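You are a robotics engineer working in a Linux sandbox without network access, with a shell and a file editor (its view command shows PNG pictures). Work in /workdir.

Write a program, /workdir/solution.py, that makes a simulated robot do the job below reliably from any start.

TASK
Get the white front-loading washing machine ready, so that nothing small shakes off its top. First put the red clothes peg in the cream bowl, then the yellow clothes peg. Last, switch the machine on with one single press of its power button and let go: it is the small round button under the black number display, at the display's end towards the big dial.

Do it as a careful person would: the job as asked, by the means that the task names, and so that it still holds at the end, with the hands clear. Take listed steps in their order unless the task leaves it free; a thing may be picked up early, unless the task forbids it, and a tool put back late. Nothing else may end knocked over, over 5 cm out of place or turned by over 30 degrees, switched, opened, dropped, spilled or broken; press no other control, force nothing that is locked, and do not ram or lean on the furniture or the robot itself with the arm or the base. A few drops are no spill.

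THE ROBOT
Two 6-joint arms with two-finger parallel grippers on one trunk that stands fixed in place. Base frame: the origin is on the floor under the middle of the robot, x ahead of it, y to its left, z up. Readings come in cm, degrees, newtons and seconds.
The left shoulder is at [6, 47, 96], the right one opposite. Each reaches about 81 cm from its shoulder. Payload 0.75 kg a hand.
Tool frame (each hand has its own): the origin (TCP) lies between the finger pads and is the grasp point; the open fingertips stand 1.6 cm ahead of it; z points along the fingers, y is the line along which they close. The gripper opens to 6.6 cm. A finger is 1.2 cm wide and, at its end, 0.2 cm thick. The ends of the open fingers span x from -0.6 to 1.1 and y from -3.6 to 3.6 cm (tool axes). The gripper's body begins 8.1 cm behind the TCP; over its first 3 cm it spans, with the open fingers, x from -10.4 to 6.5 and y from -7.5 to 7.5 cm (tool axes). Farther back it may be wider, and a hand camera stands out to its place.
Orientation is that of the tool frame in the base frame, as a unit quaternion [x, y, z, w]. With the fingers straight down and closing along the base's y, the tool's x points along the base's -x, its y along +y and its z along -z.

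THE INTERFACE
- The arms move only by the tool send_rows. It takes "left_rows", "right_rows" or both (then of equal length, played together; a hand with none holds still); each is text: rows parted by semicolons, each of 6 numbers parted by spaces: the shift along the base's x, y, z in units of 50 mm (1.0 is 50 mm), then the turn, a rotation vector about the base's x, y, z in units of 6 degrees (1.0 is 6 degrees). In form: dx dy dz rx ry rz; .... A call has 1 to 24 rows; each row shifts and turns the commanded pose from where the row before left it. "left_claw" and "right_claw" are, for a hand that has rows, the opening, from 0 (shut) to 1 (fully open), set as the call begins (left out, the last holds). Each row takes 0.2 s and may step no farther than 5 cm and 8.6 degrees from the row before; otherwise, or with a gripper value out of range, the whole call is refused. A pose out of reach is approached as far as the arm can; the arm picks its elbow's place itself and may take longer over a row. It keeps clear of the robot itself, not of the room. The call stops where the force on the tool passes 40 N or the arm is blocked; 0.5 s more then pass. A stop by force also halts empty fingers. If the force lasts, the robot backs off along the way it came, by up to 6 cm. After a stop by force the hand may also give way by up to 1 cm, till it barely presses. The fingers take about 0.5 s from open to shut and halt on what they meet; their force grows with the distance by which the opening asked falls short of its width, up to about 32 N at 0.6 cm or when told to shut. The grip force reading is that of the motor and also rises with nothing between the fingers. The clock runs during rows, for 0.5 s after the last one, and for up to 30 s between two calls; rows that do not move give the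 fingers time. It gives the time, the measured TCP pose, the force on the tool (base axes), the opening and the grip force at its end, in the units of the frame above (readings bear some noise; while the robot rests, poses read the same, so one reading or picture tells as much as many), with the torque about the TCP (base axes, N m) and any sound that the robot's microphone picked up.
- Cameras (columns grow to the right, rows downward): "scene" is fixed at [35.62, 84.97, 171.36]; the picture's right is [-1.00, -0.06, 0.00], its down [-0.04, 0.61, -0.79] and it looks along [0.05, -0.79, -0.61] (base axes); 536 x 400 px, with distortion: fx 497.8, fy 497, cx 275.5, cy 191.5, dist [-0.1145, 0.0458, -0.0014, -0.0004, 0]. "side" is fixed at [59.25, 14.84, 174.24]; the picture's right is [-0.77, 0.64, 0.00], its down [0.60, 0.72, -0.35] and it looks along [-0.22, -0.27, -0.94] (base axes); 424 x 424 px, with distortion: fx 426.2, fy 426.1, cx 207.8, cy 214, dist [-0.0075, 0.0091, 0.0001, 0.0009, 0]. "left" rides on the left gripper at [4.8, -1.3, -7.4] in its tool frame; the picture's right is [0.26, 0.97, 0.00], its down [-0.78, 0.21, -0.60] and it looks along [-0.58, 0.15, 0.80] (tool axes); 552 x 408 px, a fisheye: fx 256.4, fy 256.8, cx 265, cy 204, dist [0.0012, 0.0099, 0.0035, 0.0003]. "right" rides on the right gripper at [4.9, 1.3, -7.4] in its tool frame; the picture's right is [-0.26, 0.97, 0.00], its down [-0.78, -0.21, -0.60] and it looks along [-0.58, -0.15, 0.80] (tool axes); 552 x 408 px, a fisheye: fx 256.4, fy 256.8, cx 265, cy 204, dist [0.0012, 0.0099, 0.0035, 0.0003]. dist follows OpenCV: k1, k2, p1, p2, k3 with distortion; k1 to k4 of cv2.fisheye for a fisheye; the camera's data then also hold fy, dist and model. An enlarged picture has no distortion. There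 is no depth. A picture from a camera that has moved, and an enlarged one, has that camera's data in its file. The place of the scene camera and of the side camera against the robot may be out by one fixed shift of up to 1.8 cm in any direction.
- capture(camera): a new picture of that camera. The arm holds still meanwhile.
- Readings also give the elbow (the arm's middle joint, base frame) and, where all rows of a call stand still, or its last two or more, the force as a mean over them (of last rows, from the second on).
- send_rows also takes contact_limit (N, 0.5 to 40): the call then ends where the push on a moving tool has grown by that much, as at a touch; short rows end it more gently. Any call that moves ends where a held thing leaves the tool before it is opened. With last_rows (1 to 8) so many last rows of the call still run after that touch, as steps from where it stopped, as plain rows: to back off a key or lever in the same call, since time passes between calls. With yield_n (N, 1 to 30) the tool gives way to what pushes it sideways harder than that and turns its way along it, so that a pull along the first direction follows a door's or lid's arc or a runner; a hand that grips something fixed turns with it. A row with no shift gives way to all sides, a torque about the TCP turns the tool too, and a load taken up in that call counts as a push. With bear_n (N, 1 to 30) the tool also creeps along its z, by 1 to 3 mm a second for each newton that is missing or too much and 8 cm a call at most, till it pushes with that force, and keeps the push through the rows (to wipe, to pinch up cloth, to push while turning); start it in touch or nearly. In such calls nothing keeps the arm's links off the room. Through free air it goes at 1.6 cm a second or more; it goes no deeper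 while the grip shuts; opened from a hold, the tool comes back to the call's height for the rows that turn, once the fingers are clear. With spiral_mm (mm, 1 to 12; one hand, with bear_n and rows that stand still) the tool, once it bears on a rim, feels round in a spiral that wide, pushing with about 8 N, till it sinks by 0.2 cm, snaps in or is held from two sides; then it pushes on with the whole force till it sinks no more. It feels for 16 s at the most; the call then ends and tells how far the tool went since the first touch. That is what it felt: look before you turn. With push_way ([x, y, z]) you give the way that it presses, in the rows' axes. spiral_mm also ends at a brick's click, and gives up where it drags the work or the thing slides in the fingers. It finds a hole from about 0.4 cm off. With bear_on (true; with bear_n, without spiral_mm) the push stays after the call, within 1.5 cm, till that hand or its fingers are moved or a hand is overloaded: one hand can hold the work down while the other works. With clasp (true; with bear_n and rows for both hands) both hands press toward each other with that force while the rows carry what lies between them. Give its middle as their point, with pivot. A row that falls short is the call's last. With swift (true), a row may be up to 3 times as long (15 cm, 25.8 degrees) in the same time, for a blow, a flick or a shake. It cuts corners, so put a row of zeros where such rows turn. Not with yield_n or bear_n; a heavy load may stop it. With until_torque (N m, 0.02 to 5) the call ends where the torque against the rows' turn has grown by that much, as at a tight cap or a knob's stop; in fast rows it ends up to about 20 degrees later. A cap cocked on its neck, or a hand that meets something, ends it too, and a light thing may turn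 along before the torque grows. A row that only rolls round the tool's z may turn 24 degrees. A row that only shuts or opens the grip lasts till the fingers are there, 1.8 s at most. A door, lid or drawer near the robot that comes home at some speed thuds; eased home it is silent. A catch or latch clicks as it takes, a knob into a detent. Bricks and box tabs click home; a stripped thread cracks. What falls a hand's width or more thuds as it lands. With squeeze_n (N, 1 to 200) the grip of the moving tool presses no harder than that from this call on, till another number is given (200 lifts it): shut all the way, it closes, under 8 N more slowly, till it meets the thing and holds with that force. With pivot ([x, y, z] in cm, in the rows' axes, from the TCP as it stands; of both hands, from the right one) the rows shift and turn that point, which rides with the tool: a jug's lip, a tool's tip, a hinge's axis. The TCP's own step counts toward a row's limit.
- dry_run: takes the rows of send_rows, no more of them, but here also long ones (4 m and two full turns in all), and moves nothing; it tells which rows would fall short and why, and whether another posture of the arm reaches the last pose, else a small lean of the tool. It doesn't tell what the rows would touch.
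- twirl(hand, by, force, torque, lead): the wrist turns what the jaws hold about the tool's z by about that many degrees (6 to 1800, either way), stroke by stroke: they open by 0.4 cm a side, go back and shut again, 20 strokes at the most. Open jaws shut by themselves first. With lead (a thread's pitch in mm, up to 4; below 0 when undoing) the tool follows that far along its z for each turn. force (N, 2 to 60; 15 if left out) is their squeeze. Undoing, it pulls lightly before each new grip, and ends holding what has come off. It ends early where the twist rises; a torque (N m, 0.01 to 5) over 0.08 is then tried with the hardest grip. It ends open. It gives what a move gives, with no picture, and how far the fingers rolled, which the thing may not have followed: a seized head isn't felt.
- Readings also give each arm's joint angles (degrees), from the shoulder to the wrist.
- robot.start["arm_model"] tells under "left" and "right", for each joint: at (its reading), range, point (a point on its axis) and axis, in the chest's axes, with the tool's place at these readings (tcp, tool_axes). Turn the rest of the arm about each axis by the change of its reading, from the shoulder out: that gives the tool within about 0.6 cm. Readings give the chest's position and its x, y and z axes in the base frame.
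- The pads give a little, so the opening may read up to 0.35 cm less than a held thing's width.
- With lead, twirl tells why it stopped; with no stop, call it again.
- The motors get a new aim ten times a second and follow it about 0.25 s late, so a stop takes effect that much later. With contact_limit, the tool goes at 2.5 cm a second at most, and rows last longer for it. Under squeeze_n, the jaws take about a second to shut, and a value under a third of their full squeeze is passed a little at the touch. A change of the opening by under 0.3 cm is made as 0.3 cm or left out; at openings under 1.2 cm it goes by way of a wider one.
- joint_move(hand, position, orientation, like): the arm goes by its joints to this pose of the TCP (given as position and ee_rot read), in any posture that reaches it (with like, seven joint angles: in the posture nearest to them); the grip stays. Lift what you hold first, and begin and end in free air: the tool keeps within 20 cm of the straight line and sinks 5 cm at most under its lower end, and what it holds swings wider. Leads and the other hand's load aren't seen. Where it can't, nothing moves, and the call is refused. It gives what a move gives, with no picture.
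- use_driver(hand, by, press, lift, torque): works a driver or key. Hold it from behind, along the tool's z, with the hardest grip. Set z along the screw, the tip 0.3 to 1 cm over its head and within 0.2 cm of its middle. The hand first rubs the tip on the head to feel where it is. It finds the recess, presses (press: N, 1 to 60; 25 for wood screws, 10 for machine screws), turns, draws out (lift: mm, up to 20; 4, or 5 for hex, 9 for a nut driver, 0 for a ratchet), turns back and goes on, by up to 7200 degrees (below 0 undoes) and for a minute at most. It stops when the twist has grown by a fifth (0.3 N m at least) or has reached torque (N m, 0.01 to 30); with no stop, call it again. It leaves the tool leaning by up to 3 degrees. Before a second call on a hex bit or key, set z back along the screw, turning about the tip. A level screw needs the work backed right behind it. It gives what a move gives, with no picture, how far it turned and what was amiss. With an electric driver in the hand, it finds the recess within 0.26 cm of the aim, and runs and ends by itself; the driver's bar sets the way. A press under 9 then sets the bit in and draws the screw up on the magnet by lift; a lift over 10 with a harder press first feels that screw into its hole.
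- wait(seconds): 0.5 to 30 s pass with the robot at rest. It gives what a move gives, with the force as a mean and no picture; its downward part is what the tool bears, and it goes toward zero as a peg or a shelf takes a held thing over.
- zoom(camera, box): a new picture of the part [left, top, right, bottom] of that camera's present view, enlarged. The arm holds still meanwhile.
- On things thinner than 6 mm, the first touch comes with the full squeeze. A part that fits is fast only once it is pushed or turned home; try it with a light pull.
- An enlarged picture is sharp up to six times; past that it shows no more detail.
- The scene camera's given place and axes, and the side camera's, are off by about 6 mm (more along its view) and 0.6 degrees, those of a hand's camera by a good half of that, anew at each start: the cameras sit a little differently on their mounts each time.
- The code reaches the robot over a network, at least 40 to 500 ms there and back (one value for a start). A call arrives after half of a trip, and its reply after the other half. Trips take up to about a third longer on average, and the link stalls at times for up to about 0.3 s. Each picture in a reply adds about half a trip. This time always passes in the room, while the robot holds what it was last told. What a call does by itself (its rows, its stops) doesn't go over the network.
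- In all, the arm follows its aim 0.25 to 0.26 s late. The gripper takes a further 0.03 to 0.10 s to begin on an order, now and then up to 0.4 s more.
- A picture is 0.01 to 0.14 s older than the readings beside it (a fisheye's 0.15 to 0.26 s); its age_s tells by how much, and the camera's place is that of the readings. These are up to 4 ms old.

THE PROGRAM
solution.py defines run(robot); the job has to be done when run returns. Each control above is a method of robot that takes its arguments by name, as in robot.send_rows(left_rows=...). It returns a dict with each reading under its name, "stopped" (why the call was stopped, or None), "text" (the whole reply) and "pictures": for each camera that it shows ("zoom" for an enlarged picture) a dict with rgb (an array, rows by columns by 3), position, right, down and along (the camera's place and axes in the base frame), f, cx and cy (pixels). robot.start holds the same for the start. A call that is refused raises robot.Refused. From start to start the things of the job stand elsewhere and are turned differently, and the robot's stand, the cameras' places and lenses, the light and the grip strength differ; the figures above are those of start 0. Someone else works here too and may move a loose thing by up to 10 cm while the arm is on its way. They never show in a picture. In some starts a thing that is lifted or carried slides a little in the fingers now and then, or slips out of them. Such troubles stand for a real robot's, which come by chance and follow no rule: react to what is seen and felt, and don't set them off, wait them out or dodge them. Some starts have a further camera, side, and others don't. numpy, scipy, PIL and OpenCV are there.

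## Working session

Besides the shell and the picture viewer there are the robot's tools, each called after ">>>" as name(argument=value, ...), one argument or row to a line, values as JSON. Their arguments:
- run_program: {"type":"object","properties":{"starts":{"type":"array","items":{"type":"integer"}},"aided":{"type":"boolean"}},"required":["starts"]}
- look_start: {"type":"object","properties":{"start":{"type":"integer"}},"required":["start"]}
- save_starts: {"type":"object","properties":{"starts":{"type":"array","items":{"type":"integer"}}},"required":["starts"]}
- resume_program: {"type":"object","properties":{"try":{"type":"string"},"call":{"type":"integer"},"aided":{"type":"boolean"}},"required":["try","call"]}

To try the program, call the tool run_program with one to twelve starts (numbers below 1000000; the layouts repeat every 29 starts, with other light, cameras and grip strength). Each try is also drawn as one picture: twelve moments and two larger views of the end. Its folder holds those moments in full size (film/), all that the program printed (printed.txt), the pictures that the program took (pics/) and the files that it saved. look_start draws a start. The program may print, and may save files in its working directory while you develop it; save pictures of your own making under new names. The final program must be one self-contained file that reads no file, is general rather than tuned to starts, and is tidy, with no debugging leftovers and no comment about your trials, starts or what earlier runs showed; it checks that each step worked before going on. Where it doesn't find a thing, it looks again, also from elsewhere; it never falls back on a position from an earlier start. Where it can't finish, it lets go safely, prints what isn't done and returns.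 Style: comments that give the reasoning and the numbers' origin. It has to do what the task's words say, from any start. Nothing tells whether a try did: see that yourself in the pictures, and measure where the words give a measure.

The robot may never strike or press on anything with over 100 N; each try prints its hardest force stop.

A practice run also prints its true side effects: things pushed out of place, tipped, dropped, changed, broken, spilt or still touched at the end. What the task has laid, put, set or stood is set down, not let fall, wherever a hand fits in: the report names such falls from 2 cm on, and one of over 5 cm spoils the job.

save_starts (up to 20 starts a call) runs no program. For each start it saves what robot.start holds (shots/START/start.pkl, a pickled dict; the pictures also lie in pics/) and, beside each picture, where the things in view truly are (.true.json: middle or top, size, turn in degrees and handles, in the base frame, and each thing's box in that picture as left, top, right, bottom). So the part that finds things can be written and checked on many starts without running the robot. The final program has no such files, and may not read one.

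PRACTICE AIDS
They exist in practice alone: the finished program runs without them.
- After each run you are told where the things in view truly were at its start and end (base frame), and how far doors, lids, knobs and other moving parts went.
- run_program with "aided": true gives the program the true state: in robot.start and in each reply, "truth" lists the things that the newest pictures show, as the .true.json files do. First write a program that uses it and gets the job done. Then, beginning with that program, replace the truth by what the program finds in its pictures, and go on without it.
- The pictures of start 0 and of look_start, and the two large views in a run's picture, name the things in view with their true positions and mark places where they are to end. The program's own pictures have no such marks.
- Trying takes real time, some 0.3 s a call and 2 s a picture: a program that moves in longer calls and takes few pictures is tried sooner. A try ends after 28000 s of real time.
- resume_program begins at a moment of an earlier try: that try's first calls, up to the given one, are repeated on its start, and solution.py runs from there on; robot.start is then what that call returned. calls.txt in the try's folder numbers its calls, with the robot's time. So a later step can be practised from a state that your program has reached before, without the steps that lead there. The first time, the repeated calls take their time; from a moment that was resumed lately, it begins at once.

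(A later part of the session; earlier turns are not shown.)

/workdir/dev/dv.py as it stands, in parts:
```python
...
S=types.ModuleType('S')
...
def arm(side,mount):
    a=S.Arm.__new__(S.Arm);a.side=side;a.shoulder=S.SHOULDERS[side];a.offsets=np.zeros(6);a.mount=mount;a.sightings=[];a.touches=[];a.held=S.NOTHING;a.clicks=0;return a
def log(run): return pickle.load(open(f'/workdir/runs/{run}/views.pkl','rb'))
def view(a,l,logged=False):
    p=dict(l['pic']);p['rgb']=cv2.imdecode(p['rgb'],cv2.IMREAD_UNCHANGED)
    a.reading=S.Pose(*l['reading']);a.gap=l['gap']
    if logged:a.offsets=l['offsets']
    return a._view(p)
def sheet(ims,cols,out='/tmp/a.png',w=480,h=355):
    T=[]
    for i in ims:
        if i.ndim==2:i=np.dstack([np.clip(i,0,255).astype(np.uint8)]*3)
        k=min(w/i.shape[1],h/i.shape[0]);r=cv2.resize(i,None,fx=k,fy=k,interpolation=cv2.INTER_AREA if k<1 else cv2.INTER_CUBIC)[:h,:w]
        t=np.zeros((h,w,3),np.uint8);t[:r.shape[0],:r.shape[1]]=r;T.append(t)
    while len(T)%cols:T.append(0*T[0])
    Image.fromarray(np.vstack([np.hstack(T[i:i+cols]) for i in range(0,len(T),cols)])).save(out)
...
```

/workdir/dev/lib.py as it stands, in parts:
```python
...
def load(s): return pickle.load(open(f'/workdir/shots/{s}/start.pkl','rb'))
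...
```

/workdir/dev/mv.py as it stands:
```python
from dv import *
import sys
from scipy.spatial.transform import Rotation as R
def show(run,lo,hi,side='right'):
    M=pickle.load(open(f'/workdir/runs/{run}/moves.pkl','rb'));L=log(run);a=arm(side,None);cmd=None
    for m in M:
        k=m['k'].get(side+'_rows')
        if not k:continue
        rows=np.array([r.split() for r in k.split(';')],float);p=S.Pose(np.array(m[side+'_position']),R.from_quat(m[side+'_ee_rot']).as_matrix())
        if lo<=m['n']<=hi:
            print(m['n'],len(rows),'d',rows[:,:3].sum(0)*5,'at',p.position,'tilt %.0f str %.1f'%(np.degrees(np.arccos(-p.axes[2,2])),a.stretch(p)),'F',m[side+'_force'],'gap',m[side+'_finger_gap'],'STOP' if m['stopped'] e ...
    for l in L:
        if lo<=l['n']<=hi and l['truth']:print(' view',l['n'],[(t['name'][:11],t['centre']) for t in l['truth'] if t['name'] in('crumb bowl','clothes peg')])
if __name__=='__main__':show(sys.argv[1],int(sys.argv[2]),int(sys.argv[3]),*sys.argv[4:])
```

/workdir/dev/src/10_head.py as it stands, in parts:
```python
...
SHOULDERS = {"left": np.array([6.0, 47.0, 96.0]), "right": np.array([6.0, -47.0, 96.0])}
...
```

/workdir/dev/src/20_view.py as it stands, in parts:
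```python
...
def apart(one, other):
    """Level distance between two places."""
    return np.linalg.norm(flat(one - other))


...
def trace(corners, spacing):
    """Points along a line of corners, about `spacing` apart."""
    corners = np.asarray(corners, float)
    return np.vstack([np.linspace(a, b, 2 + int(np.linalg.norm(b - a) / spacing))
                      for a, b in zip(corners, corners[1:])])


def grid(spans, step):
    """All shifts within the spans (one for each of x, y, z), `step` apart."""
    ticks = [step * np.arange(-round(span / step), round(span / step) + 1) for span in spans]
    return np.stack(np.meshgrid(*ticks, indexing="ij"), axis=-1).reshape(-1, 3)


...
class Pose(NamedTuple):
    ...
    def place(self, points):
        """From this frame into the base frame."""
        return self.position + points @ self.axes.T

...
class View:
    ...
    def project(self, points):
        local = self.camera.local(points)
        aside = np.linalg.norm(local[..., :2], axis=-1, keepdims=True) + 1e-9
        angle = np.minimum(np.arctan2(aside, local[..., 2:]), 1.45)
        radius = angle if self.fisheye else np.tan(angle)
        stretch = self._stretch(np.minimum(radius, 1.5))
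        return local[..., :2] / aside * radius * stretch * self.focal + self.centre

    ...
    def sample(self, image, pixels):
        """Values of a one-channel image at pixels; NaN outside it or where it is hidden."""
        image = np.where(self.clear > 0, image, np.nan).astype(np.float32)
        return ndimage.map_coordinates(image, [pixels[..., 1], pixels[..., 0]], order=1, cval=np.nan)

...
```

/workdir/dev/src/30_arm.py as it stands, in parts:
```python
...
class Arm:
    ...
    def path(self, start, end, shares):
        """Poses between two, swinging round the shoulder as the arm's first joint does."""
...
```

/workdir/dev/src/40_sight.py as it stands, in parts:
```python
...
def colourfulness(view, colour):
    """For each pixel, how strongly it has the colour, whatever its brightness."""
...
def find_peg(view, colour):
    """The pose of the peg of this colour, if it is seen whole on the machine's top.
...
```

```bash
cd /workdir/dev; echo 48; python3 mv.py 021_start48 36 50; python3 mv.py 021_start48 66 80; echo 34; python3 mv.py 021_start34 42 52
```

```text
48
36 9 d [9.96 9.27 1.12] at [ 56.25 -12.32  98.46] tilt 44 str 50.2 F [-17.6, -12.3, -4.0] gap 0.96  
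38 5 d [ 4.72  3.4  -2.61] at [61.11 -8.76 95.77] tilt 35 str 57.8 F [-27.2, -19.0, -5.4] gap 0.94  
40 10 d [ 1.17  0.82 -5.84] at [62.26 -8.05 89.99] tilt 35 str 57.9 F [-18.6, -12.8, 1.2] gap 0.94  
41 10 d [0.36 0.41 0.08] at [62.67 -7.5  90.52] tilt 36 str 58.3 F [5.8, 2.3, 6.9] gap 0.94  
42 5 d [ 0.26  0.18 -2.08] at [62.94 -7.32 88.43] tilt 36 str 58.3 F [-14.1, -11.0, 5.5] gap 0.94  
43 5 d [0. 0. 0.] at [62.9  -7.32 88.12] tilt 35 str 58.4 F [-8.2, -6.4, 3.5] gap 2.23  
44 13 d [ 0.59  0.41 11.12] at [63.01 -7.25 89.34] tilt 37 str 58.3 F [7.5, 4.9, 4.9] gap 2.23 STOP 
45 12 d [ 0.51  0.35 10.1 ] at [63.62 -6.81 96.19] tilt 42 str 58.9 F [-4.9, -3.0, -8.5] gap 2.23  
46 2 d [-2.34 -1.62  0.  ] at [61.4  -8.35 96.88] tilt 43 str 56.2 F [28.4, 19.1, 1.5] gap 2.23  
47 3 d [-2.48 -1.8  -1.45] at [ 58.8  -10.25  95.69] tilt 41 str 53.2 F [22.6, 15.8, 0.1] gap 6.6  
49 10 d [-9.8  11.99 -2.5 ] at [48.98  1.56 95.42] tilt 51 str 52.9 F [-11.1, -20.1, 0.4] gap 6.6  
66 12 d [ 0.37  0.47 10.01] at [57.    5.   95.71] tilt 55 str 59.2 F [-0.9, -2.1, -9.7] gap 1.15  
67 2 d [-2.   -2.56  0.  ] at [55.16  2.55 96.72] tilt 56 str 56.3 F [19.4, 26.9, -1.8] gap 1.1  
68 9 d [  1.69 -14.09  -1.03] at [ 56.9  -11.35  96.7 ] tilt 42 str 51.2 F [18.1, 14.2, -2.0] gap 0.82  
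70 5 d [ 5.21  3.54 -1.75] at [61.8  -8.1  96.66] tilt 39 str 57.6 F [-15.5, -11.7, -1.7] gap 0.82  
72 9 d [ 0.33  0.23 -5.03] at [62.21 -7.84 92.36] tilt 40 str 56.8 F [-0.2, 0.9, 6.4] gap 0.82  
73 9 d [-0.05 -0.13 -0.6 ] at [62.12 -7.94 91.61] tilt 40 str 56.6 F [6.6, 4.6, 7.1] gap 0.79  
74 4 d [ 0.25  0.17 -1.83] at [62.45 -7.72 90.5 ] tilt 41 str 56.5 F [0.4, 0.8, 7.6] gap 0.79  
75 5 d [0. 0. 0.] at [62.44 -7.76 90.01] tilt 40 str 56.5 F [-3.3, -2.6, 5.9] gap 2.21  
76 12 d [ 0.52  0.36 10.01] at [62.85 -7.4  96.18] tilt 45 str 56.9 F [17.3, 12.5, -2.4] gap 2.21  
77 4 d [-4.09 -2.75 -1.37] at [ 58.81 -10.21  95.52] tilt 41 str 53.1 F [23.4, 16.3, 0.6] gap 6.58  
79 17 d [-19.72 -21.3   -0.56] at [ 39.19 -31.41  97.51] tilt 41 str 28.7 F [14.1, 8.1, -1.2] gap 6.58  
34
42 5 d [ 5.74  2.18 -1.83] at [ 72.15 -21.13  95.13] tilt 44 str 58.7 F [-34.3, -14.1, -4.8] gap 1.12  
44 8 d [ 0.85  0.39 -4.45] at [ 73.04 -20.73  91.18] tilt 44 str 58.8 F [3.6, 1.1, 6.5] gap 1.12  
45 5 d [ 0.24  0.1  -2.01] at [ 73.23 -20.66  88.96] tilt 44 str 58.8 F [-5.3, -3.4, 4.7] gap 1.12  
46 5 d [0. 0. 0.] at [ 73.24 -20.66  88.88] tilt 44 str 58.8 F [-8.3, -4.1, 3.5] gap 2.21  
47 12 d [0.61 0.25 9.55] at [ 74.1  -20.28  94.69] tilt 49 str 59.3 F [15.1, 6.2, -5.0] gap 2.21  
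48 2 d [-3.23 -1.3   0.  ] at [ 73.45 -20.55  95.75] tilt 50 str 58.6 F [-32.6, -12.4, -4.0] gap 2.21 STOP 
49 6 d [0.27 0.11 4.15] at [ 73.95 -20.39  98.62] tilt 51 str 59.3 F [-24.7, -10.0, -6.9] gap 2.21  
50 2 d [-2.94 -1.16  0.  ] at [ 71.13 -21.46  97.23] tilt 50 str 56.3 F [32.1, 12.2, 1.7] gap 2.21  
51 5 d [-1.89 -0.77 -2.78] at [ 69.05 -22.57  96.97] tilt 40 str 57.0 F [-26.7, -12.0, -5.7] gap 6.57  
```

View /workdir/runs/021_start48/film.png

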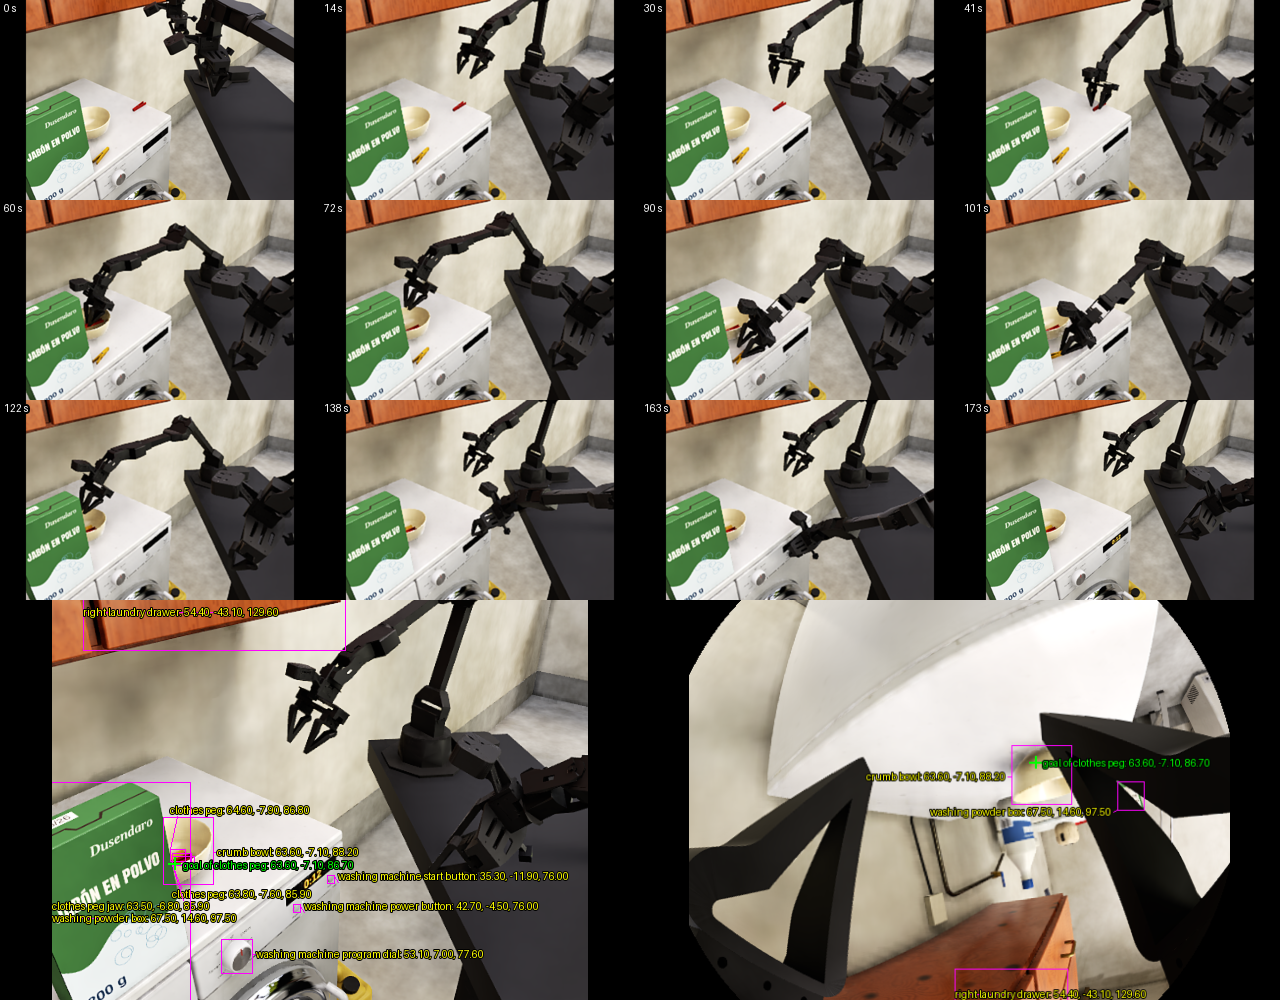

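```bash
cd /workdir/dev; cat > /tmp/v.py <<'E'
import sys; sys.path.insert(0,'/workdir/dev')
from dv import *
run=sys.argv[1];L=log(run);ims=[]
for l in L:
    if int(sys.argv[2])<=l['n']<=int(sys.argv[3]):
        a=arm(l['side'],l['mount']);v=view(a,l,True);im=v.rgb.copy()
        cv2.putText(im,f"{l['n']} gap {l['gap']}",(5,20),0,.7,(255,0,255),2);ims.append(im)
print([l['n'] for l in L]);sheet(ims,3,w=552,h=408)
E
python3 /tmp/v.py 021_start48 36 80
```

```text
[3, 4, 5, 7, 8, 10, 11, 13, 14, 16, 19, 21, 23, 37, 39, 48, 50, 51, 54, 55, 69, 71, 78, 81, 83, 85, 87, 90, 91, 104, 105]
```

View /tmp/a.png

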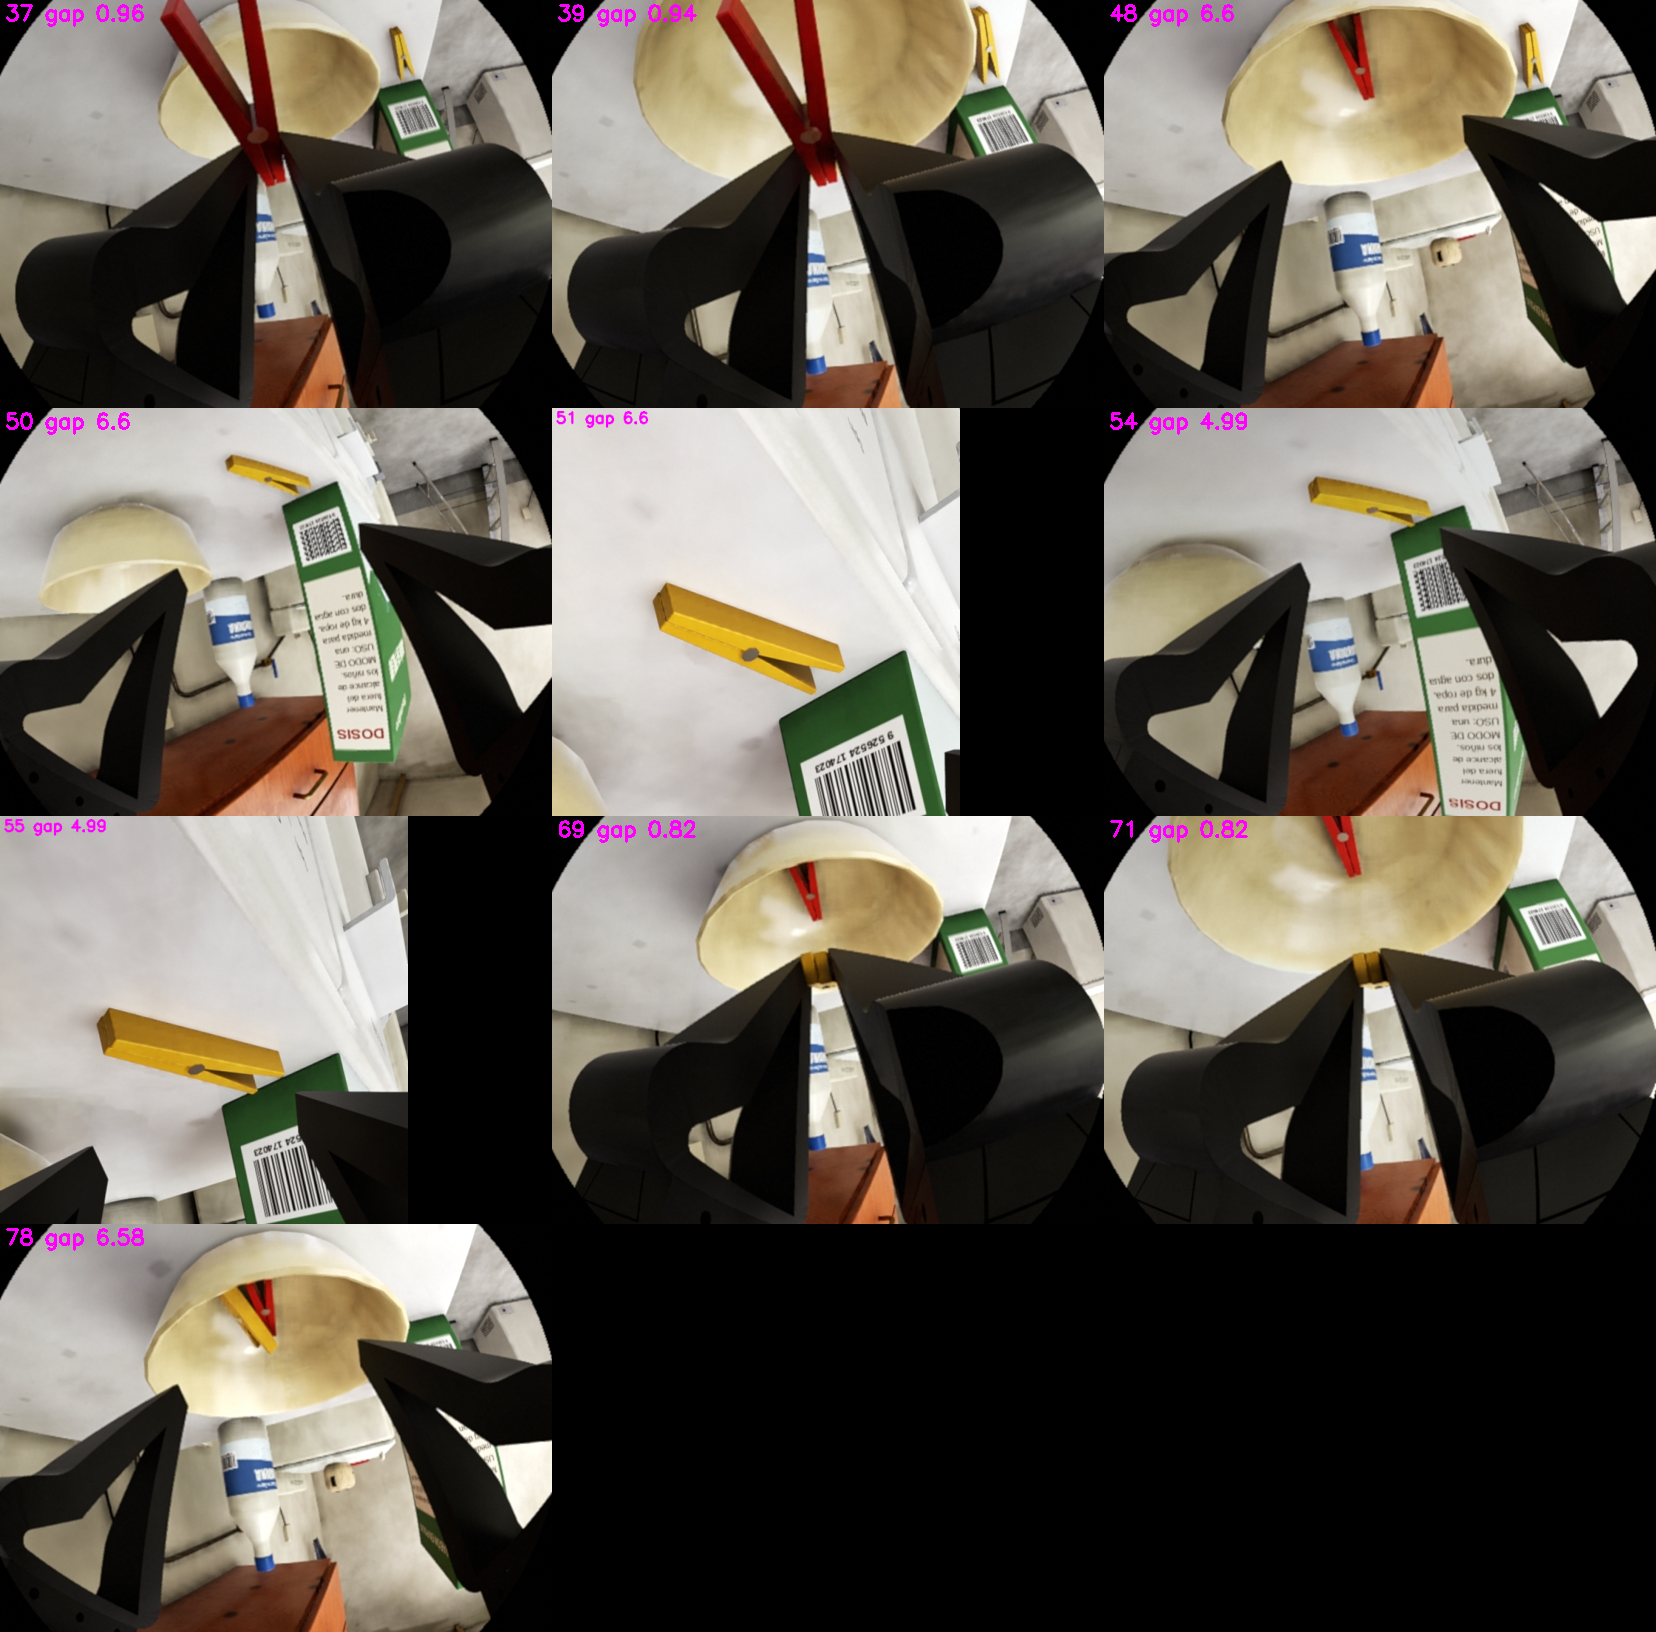

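```bash
cd /workdir/dev; cat > gaps.py <<'E'
import pickle,glob,sys
for f in sorted(glob.glob('/workdir/runs/0*/moves.pkl')):
    if int(f.split('/')[3][:3])<int(sys.argv[1]):continue
    M=pickle.load(open(f,'rb'));o='';cur=None
    for m in M:
        c=m['k'].get('right_claw')
        if c==0:cur=[m['right_finger_gap']]
        elif c is not None and cur:
            o+=f' | {cur[0]:.2f}'+(' '+' '.join(f'{g:.2f}' for g in cur[1:]) if max(cur)-min(cur)>.1 else f'~{cur[-1]:.2f}');cur=None
        elif cur:cur.append(m['right_finger_gap'])
    print(f.split('/')[3],o)
E
python3 gaps.py 18
```

```text
018_start10  | 1.15~1.15 | 1.12~1.12
018_start11  | 1.09~1.09 | 1.14~1.12
018_start12  | 1.18~1.15 | 1.04~1.04
018_start13  | 1.07~1.07 | 1.07~1.07
018_start2  | 1.08~1.06 | 1.15~1.15
018_start22  | 1.09~1.09 | 1.14~1.12
018_start3  | 1.05~1.05 | 1.16~1.16
018_start6  | 1.16~1.17 | 1.04~1.04
018_start7  | 1.09~1.04 | 1.14~1.14
018_start8  | 1.15~1.15 | 1.15~1.15
020_start1  | 0.78~0.81 | 0.81~0.84
020_start12  | 1.18~1.15 | 1.04~1.01
020_start14  | 1.07~1.07 | 1.04~1.04
020_start15  | 1.15~1.12 | 1.14~1.12
020_start16  | 1.08~1.10 | 1.10~1.10
020_start17  | 1.17~1.17 | 1.00~1.00
020_start20  | 1.17~1.15 | 1.22~1.20
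020_start24  | 0.80~0.80 | 0.84~0.84
020_start4  | 0.81~0.81 | 1.06~1.04
020_start9  | 0.91~0.91 | 1.05~1.05
021_start18  | 0.99~0.96 | 1.19~1.16
021_start23  | 1.19~1.19 | 1.10~1.10
021_start25  | 1.04~1.04 | 1.05~1.05
021_start26  | 1.15~1.18 | 1.18~1.18
021_start27  | 1.04~1.04 | 1.16~1.16
021_start28  | 1.08~1.06 | 1.21~1.19
021_start29  | 1.05~0.97 | 1.05~1.05
021_start34  | 1.13~1.12 | 1.19~1.19
021_start48  | 0.96~0.94 | 1.13 1.13 1.15 1.10 0.82 0.82 0.82 0.79 0.79
021_start50  | 1.12~1.12 | 1.09~1.06
```

```bash
cd /workdir/dev; cat > /tmp/b.py <<'E'
import sys; sys.path.insert(0,'/workdir/dev')
from dv import *
for f in sorted(glob.glob('/workdir/runs/0[12]*/views.pkl')):
    run=f.split('/')[3]
    if int(run[:3])<17:continue
    B=[t['centre'] for l in log(run) for t in l['truth'] or [] if 'bowl' in t['name']]
    if B and S.apart(np.array(B[0]),np.array(B[-1]))>1:
        b0,b1=np.array(B[0]),np.array(B[-1]);print(run,b0,b1,'d %.1f'%S.apart(b0,b1),'R %.1f -> %.1f'%(S.apart(b0,S.SHOULDERS['right']),S.apart(b1,S.SHOULDERS['right'])))
E
python3 /tmp/b.py; python3 /tmp/v.py 021_start28 0 24; ls ../runs/021_start28
```

```text
017_start22 [69.7 -9.1 88.2] [ 65.4 -13.4  88.2] d 6.1 R 74.1 -> 68.2
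017_start7 [ 66.7 -22.7  88.2] [ 63.1 -18.6  88.2] d 5.5 R 65.4 -> 63.8
018_start12 [ 71.  -15.6  88.2] [ 64.6 -18.4  88.2] d 7.0 R 72.2 -> 65.2
018_start6 [64.7 -4.5 88.2] [57.2 -1.2 88.2] d 8.2 R 72.5 -> 68.7
020_start17 [ 75.  -17.6  88.2] [ 67.9 -17.5  88.2] d 7.1 R 75.0 -> 68.6
020_start4 [ 62.9 -10.5  88.2] [66.7 -6.1 88.2] d 5.8 R 67.6 -> 73.2
[3, 4, 5, 7, 8, 10, 11, 13, 14, 16, 17, 20, 22, 23, 25, 26, 40, 42, 48, 50, 52, 54, 56, 57, 59, 60, 62, 63, 76, 78, 84, 87, 89, 91, 93, 96, 97, 109, 110]
calls.txt
film
film.png
moves.pkl
pics
printed.txt
solution.py
views.pkl
```

View /tmp/a.png

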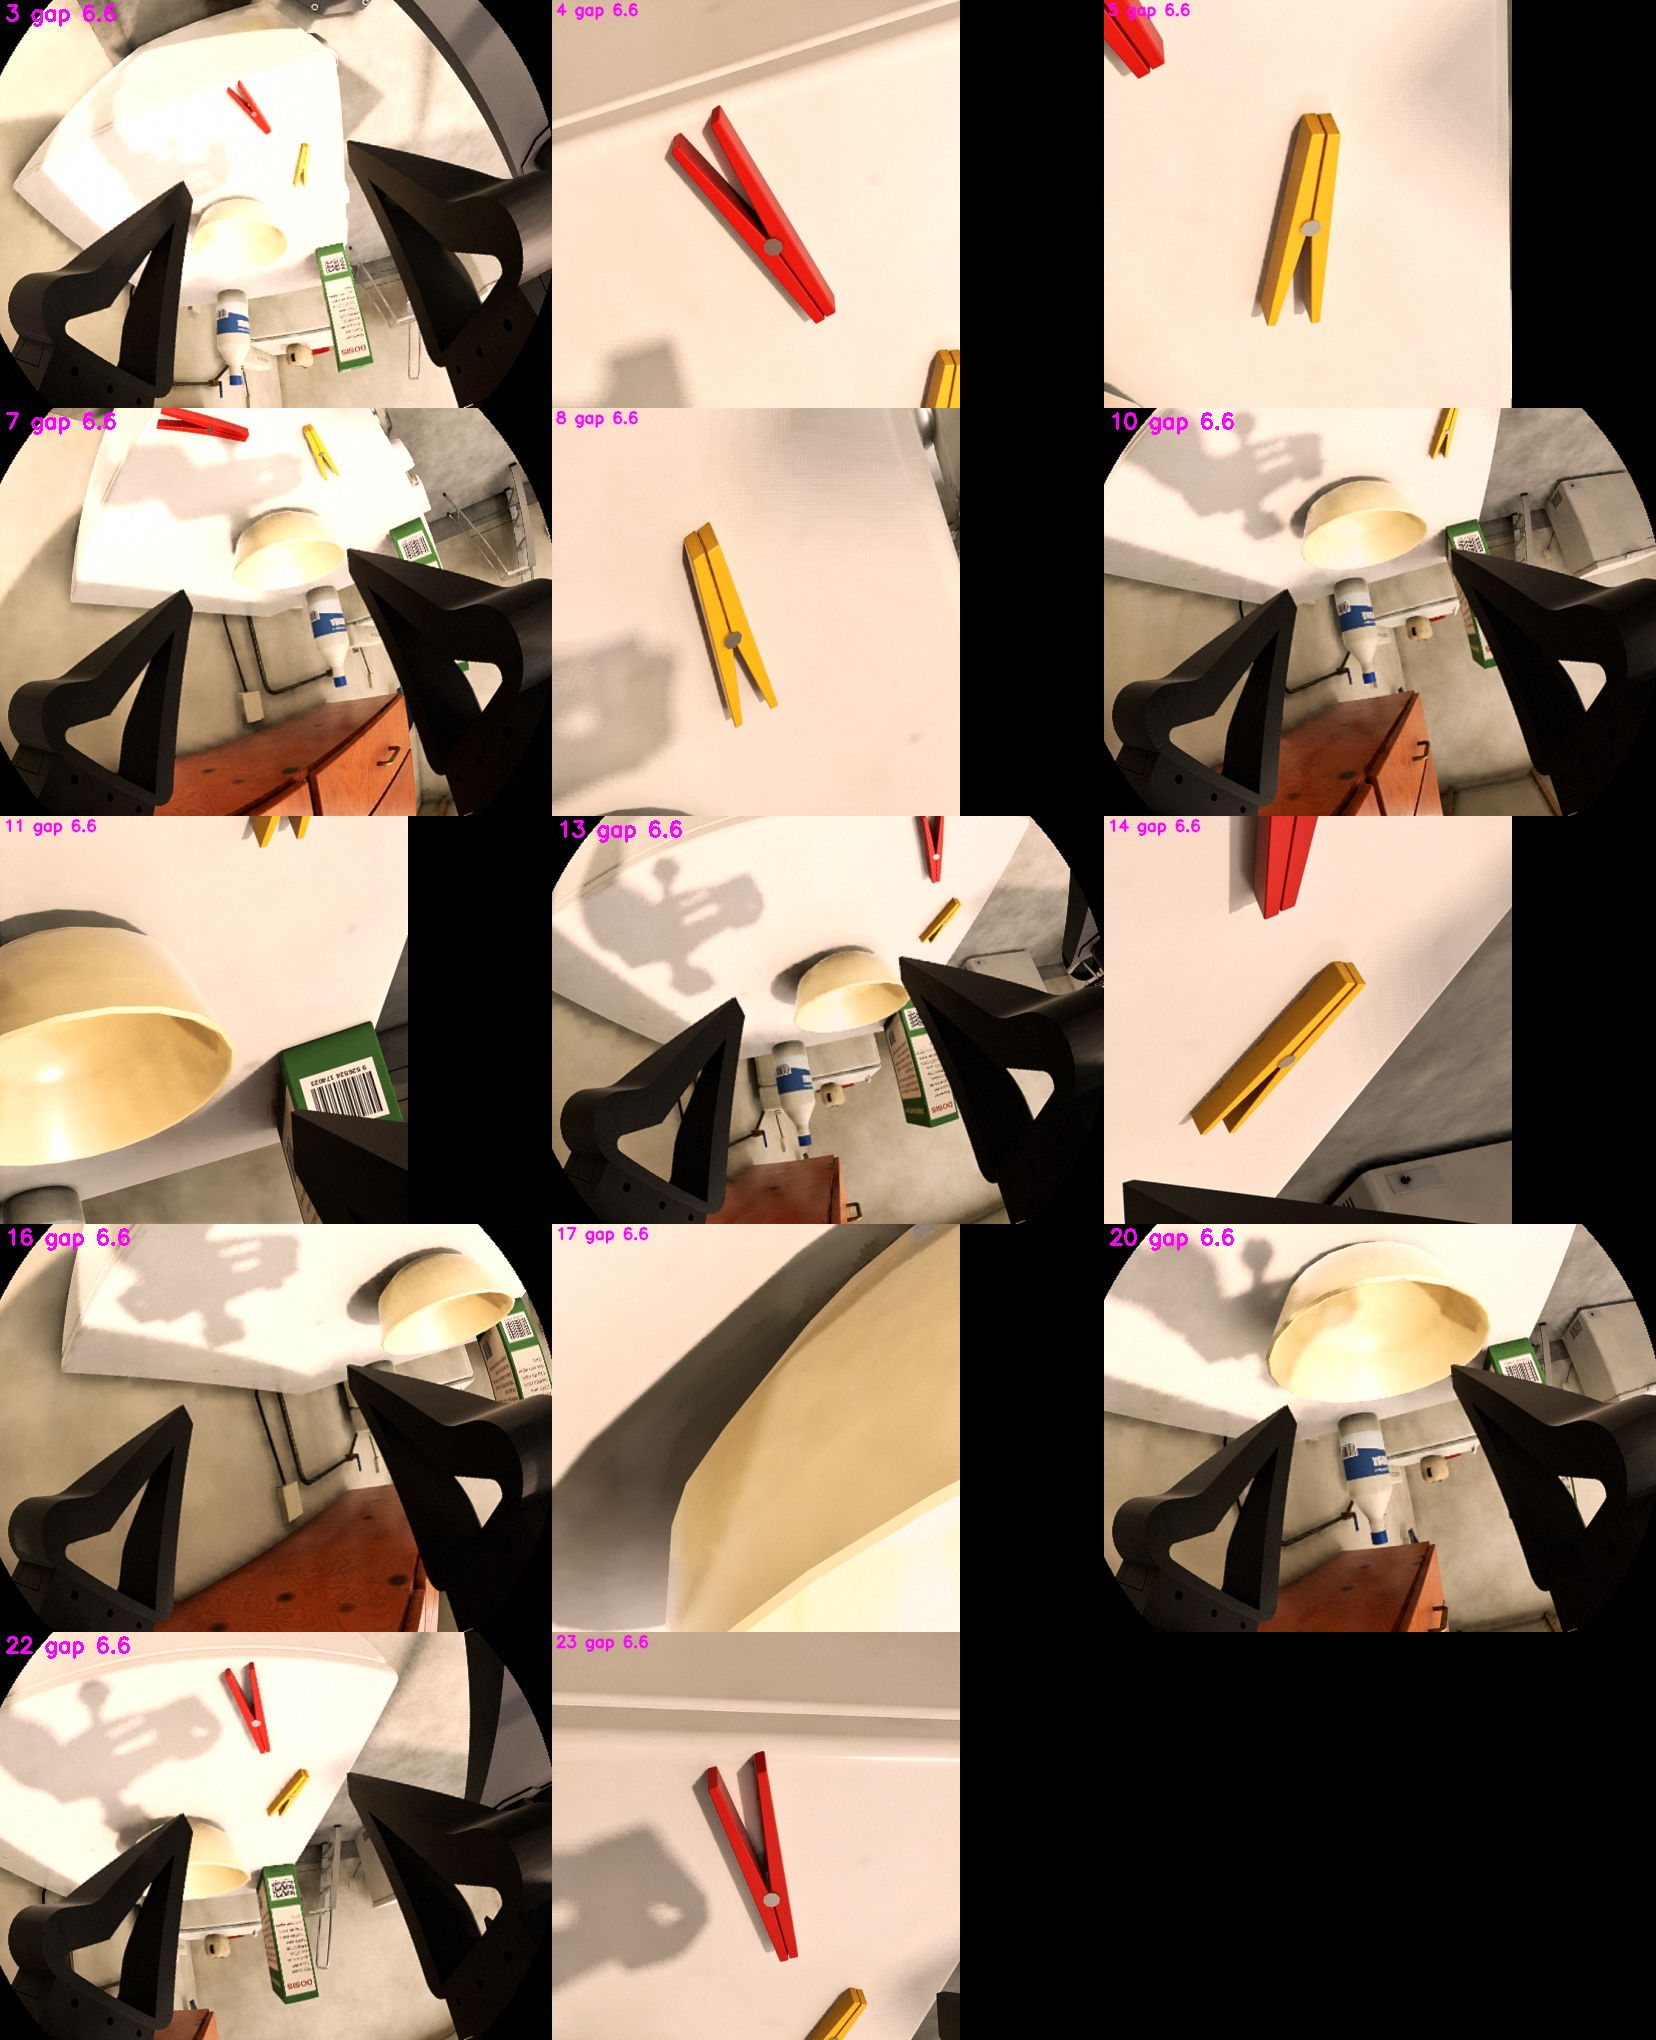

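```bash
cd /workdir/dev; cat > t_con.py <<'E'
from dv import *
import re
def contrast(v,peg,colour):
    st=S.colourfulness(v,colour)
    inner=v.sample(st,v.project(peg.place(S.grid([3.0,0.3,0],0.15))))
    ring=S.trace([(4.6,1.5,0),(4.6,-1.5,0),(-4.6,-2,0),(-4.6,2,0),(4.6,1.5,0)],0.3)
    return np.nanpercentile(inner,75),np.nanmedian(v.sample(st,v.project(peg.place(ring))))
R=[]
for f in sorted(glob.glob('/workdir/runs/0[12]*/views.pkl')):
    run=f.split('/')[3]
    if int(run[:3])<18:continue
    txt=open(f.replace('views.pkl','printed.txt')).read();G={}
    for c,x,y in re.findall(r'grasp (\w) \[ *([-\d.]+) +([-\d.]+) *\]',txt):G[c]=np.array([float(x),float(y),85.5])
    for l in log(run):
        if l['side']!='right':continue
        a=arm('right',l['mount']);v=view(a,l,True)
        for c in S.COLOURS:
            p=S.find_peg(v,c)
            if p is not None:
                i,o=contrast(v,p,c);R.append((run,l['n'],c,v.fisheye,S.apart(p.position,G[c[0]]),i,o,l['gap']))
pickle.dump(R,open('/tmp/con.pkl','wb'))
E
time python3 t_con.py; cat > /tmp/c.py <<'E'
import pickle,numpy as np
R=pickle.load(open('/tmp/con.pkl','rb'))
for c in('red','yellow'):
  for fe in(True,False):
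    T=[r for r in R if r[2]==c and r[3]==fe and r[4]<6];print(c,fe,len(T),'inner',np.percentile([r[5] for r in T],[0,2,10,50]).round(2),'diff',np.percentile([r[5]-r[6] for r in T],[0,2,10,50]).round(2))
    print('  far',[(r[0][2:].replace('_start',':'),r[1],round(r[4]),round(float(r[5]),2),round(float(r[5]-r[6]),2)) for r in R if r[2]==c and r[3]==fe and r[4]>=6 and (c=='yellow' or r[5]-r[6]<.3)])
E
python3 /tmp/c.py
```

```text
red True 158 inner [0.45 0.49 0.62 0.69] diff [0.45 0.49 0.64 0.7 ]
  far [('8:11', 68, 27, 0.64, 0.18), ('8:13', 69, 34, 0.58, 0.28), ('8:7', 80, 21, 0.67, 0.22), ('0:14', 42, 29, 0.6, 0.19), ('0:16', 80, 32, 0.69, 0.04), ('1:29', 69, 37, 0.57, 0.18), ('1:50', 80, 27, 0.68, 0.19)]
red False 158 inner [0.5  0.53 0.67 0.72] diff [0.51 0.54 0.68 0.73]
  far []
yellow True 201 inner [0.42 0.45 0.48 0.52] diff [0.32 0.37 0.42 0.48]
  far [('8:10', 70, 30, 0.5, 0.22), ('8:10', 79, 19, 0.57, 0.09), ('8:11', 17, 15, 0.25, 0.01), ('8:11', 51, 23, 0.24, 0.02), ('8:11', 77, 14, 0.55, 0.05), ('8:12', 74, 28, 0.25, 0.15), ('8:12', 76, 28, 0.49, 0.23), ('8:12', 83, 23, 0.59, 0.4), ('8:13', 42, 16, 0.3, 0.08), ('8:13', 69, 20, 0.56, 0.34), ('8:13', 71, 25, 0.53, 0.29), ('8:13', 78, 19, 0.52, 0.36), ('8:2', 46, 33, 0.21, 0.21), ('8:2', 81, 14, 0.47, 0.2), ('8:22', 7, 15, 0.26, 0.03), ('8:22', 18, 37, 0.26, 0.04), ('8:22', 22, 51, 0.26, 0.05), ('8:22', 70, 22, 0.49, 0.22), ('8:22', 72, 28, 0.4, 0.1), ('8:22', 80, 18, 0.51, 0.3), ('8:3', 42, 23, 0.29, 0.27), ('8:3', 80, 25, 0.42, 0.15), ('8:6', 14, 21, 0.26, 0.02), ('8:6', 21, 17, 0.28, 0.12), ('8:6', 29, 28, 0.28, 0.07), ('8:6', 46, 11, 0.33, 0.02), ('8:6', 73, 10, 0.52, 0.14), ('8:6', 75, 15, 0.47, 0.08), ('8:6', 82, 13, 0.51, 0.1), ('8:7', 73, 19, 0.52, 0.52), ('8:7', 80, 12, 0.45, 0.17), ('8:8', 49, 27, 0.25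, 0.02), ('8:8', 77, 17, 0.58, 0.14), ('0:1', 73, 20, 0.45, 0.14), ('0:1', 75, 17, 0.46, 0.03), ('0:1', 78, 19, 0.45, 0.16), ('0:12', 79, 24, 0.53, 0.29), ('0:14', 42, 49, 0.26, 0.09), ('0:14', 71, 28, 0.58, 0.31), ('0:14', 73, 31, 0.38, 0.12), ('0:14', 82, 24, 0.48, 0.21), ('0:15', 70, 18, 0.5, 0.16), ('0:15', 79, 17, 0.54, 0.03), ('0:16', 14, 8, 0.52, 0.49), ('0:16', 72, 16, 0.45, 0.04), ('0:16', 74, 18, 0.49, 0.06), ('0:16', 80, 17, 0.52, 0.28), ('0:17', 73, 14, 0.51, 0.07), ('0:17', 75, 17, 0.5, 0.04), ('0:17', 82, 15, 0.52, 0.3), ('0:20', 6, 15, 0.28, 0.12), ('0:20', 18, 12, 0.49, 0.39), ('0:20', 78, 14, 0.53, 0.27), ('0:24', 21, 15, 0.35, 0.09), ('0:24', 39, 27, 0.34, 0.34), ('0:24', 67, 16, 0.35, 0.07), ('0:24', 69, 23, 0.45, 0.09), ('0:24', 76, 21, 0.47, 0.23), ('0:4', 18, 8, 0.47, 0.44), ('0:4', 73, 19, 0.5, 0.26), ('0:4', 82, 20, 0.54, 0.33), ('0:9', 17, 7, 0.47, 0.42), ('0:9', 71, 23, 0.48, 0.23), ('0:9', 74, 22, 0.44, 0.14), ('0:9', 81, 15, 0.53, 0.31), ('1:18', 44, 20, 0.29, 0.29), ('1:18', 81, 22, 0.44, 0.23), ('1:25', 18, 13, 0.27, 0.05), ('1:25', 26, 16, 0.26, 0.03), ('1:25', 44, 8, 0.58, 0.44), ('1:25', 54, 9, 0.53, 0.33), ('1:25', 84, 10, 0.66, 0.54), ('1:26', 79, 25, 0.49, 0.23), ('1:27', 66, 16, 0.44, 0.14), ('1:27', 74, 17, 0.52, 0.23), ('1:28', 10, 6, 0.27, 0.06), ('1:28', 16, 30, 0.26, 0.04), ('1:28', 20, 20, 0.24, 0.07), ('1:28', 40, 28, 0.25, 0.04), ('1:28', 52, 25, 0.25, 0.03), ('1:28', 76, 15, 0.42, 0.22), ('1:28', 84, 15, 0.47, 0.26), ('1:29', 69, 26, 0.45, 0.2), ('1:29', 78, 20, 0.54, 0.29), ('1:34', 22, 16, 0.26, 0.09), ('1:34', 41, 7, 0.29, 0.1), ('1:34', 72, 7, 0.28, 0.07), ('1:34', 82, 12, 0.47, 0.25), ('1:48', 13, 12, 0.47, 0.45), ('1:48', 78, 14, 0.55, 0.31), ('1:50', 72, 14, 0.52, 0.24), ('1:50', 74, 16, 0.19, 0.19), ('1:50', 80, 15, 0.5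, 0.24)]
yellow False 190 inner [0.42 0.47 0.5  0.56] diff [0.37 0.38 0.44 0.52]
  far [('0:20', 8, 18, 0.27, 0.09), ('1:28', 17, 30, 0.26, 0.06)]
real	1m15.377s
user	1m10.268s
sys	0m6.576s
```

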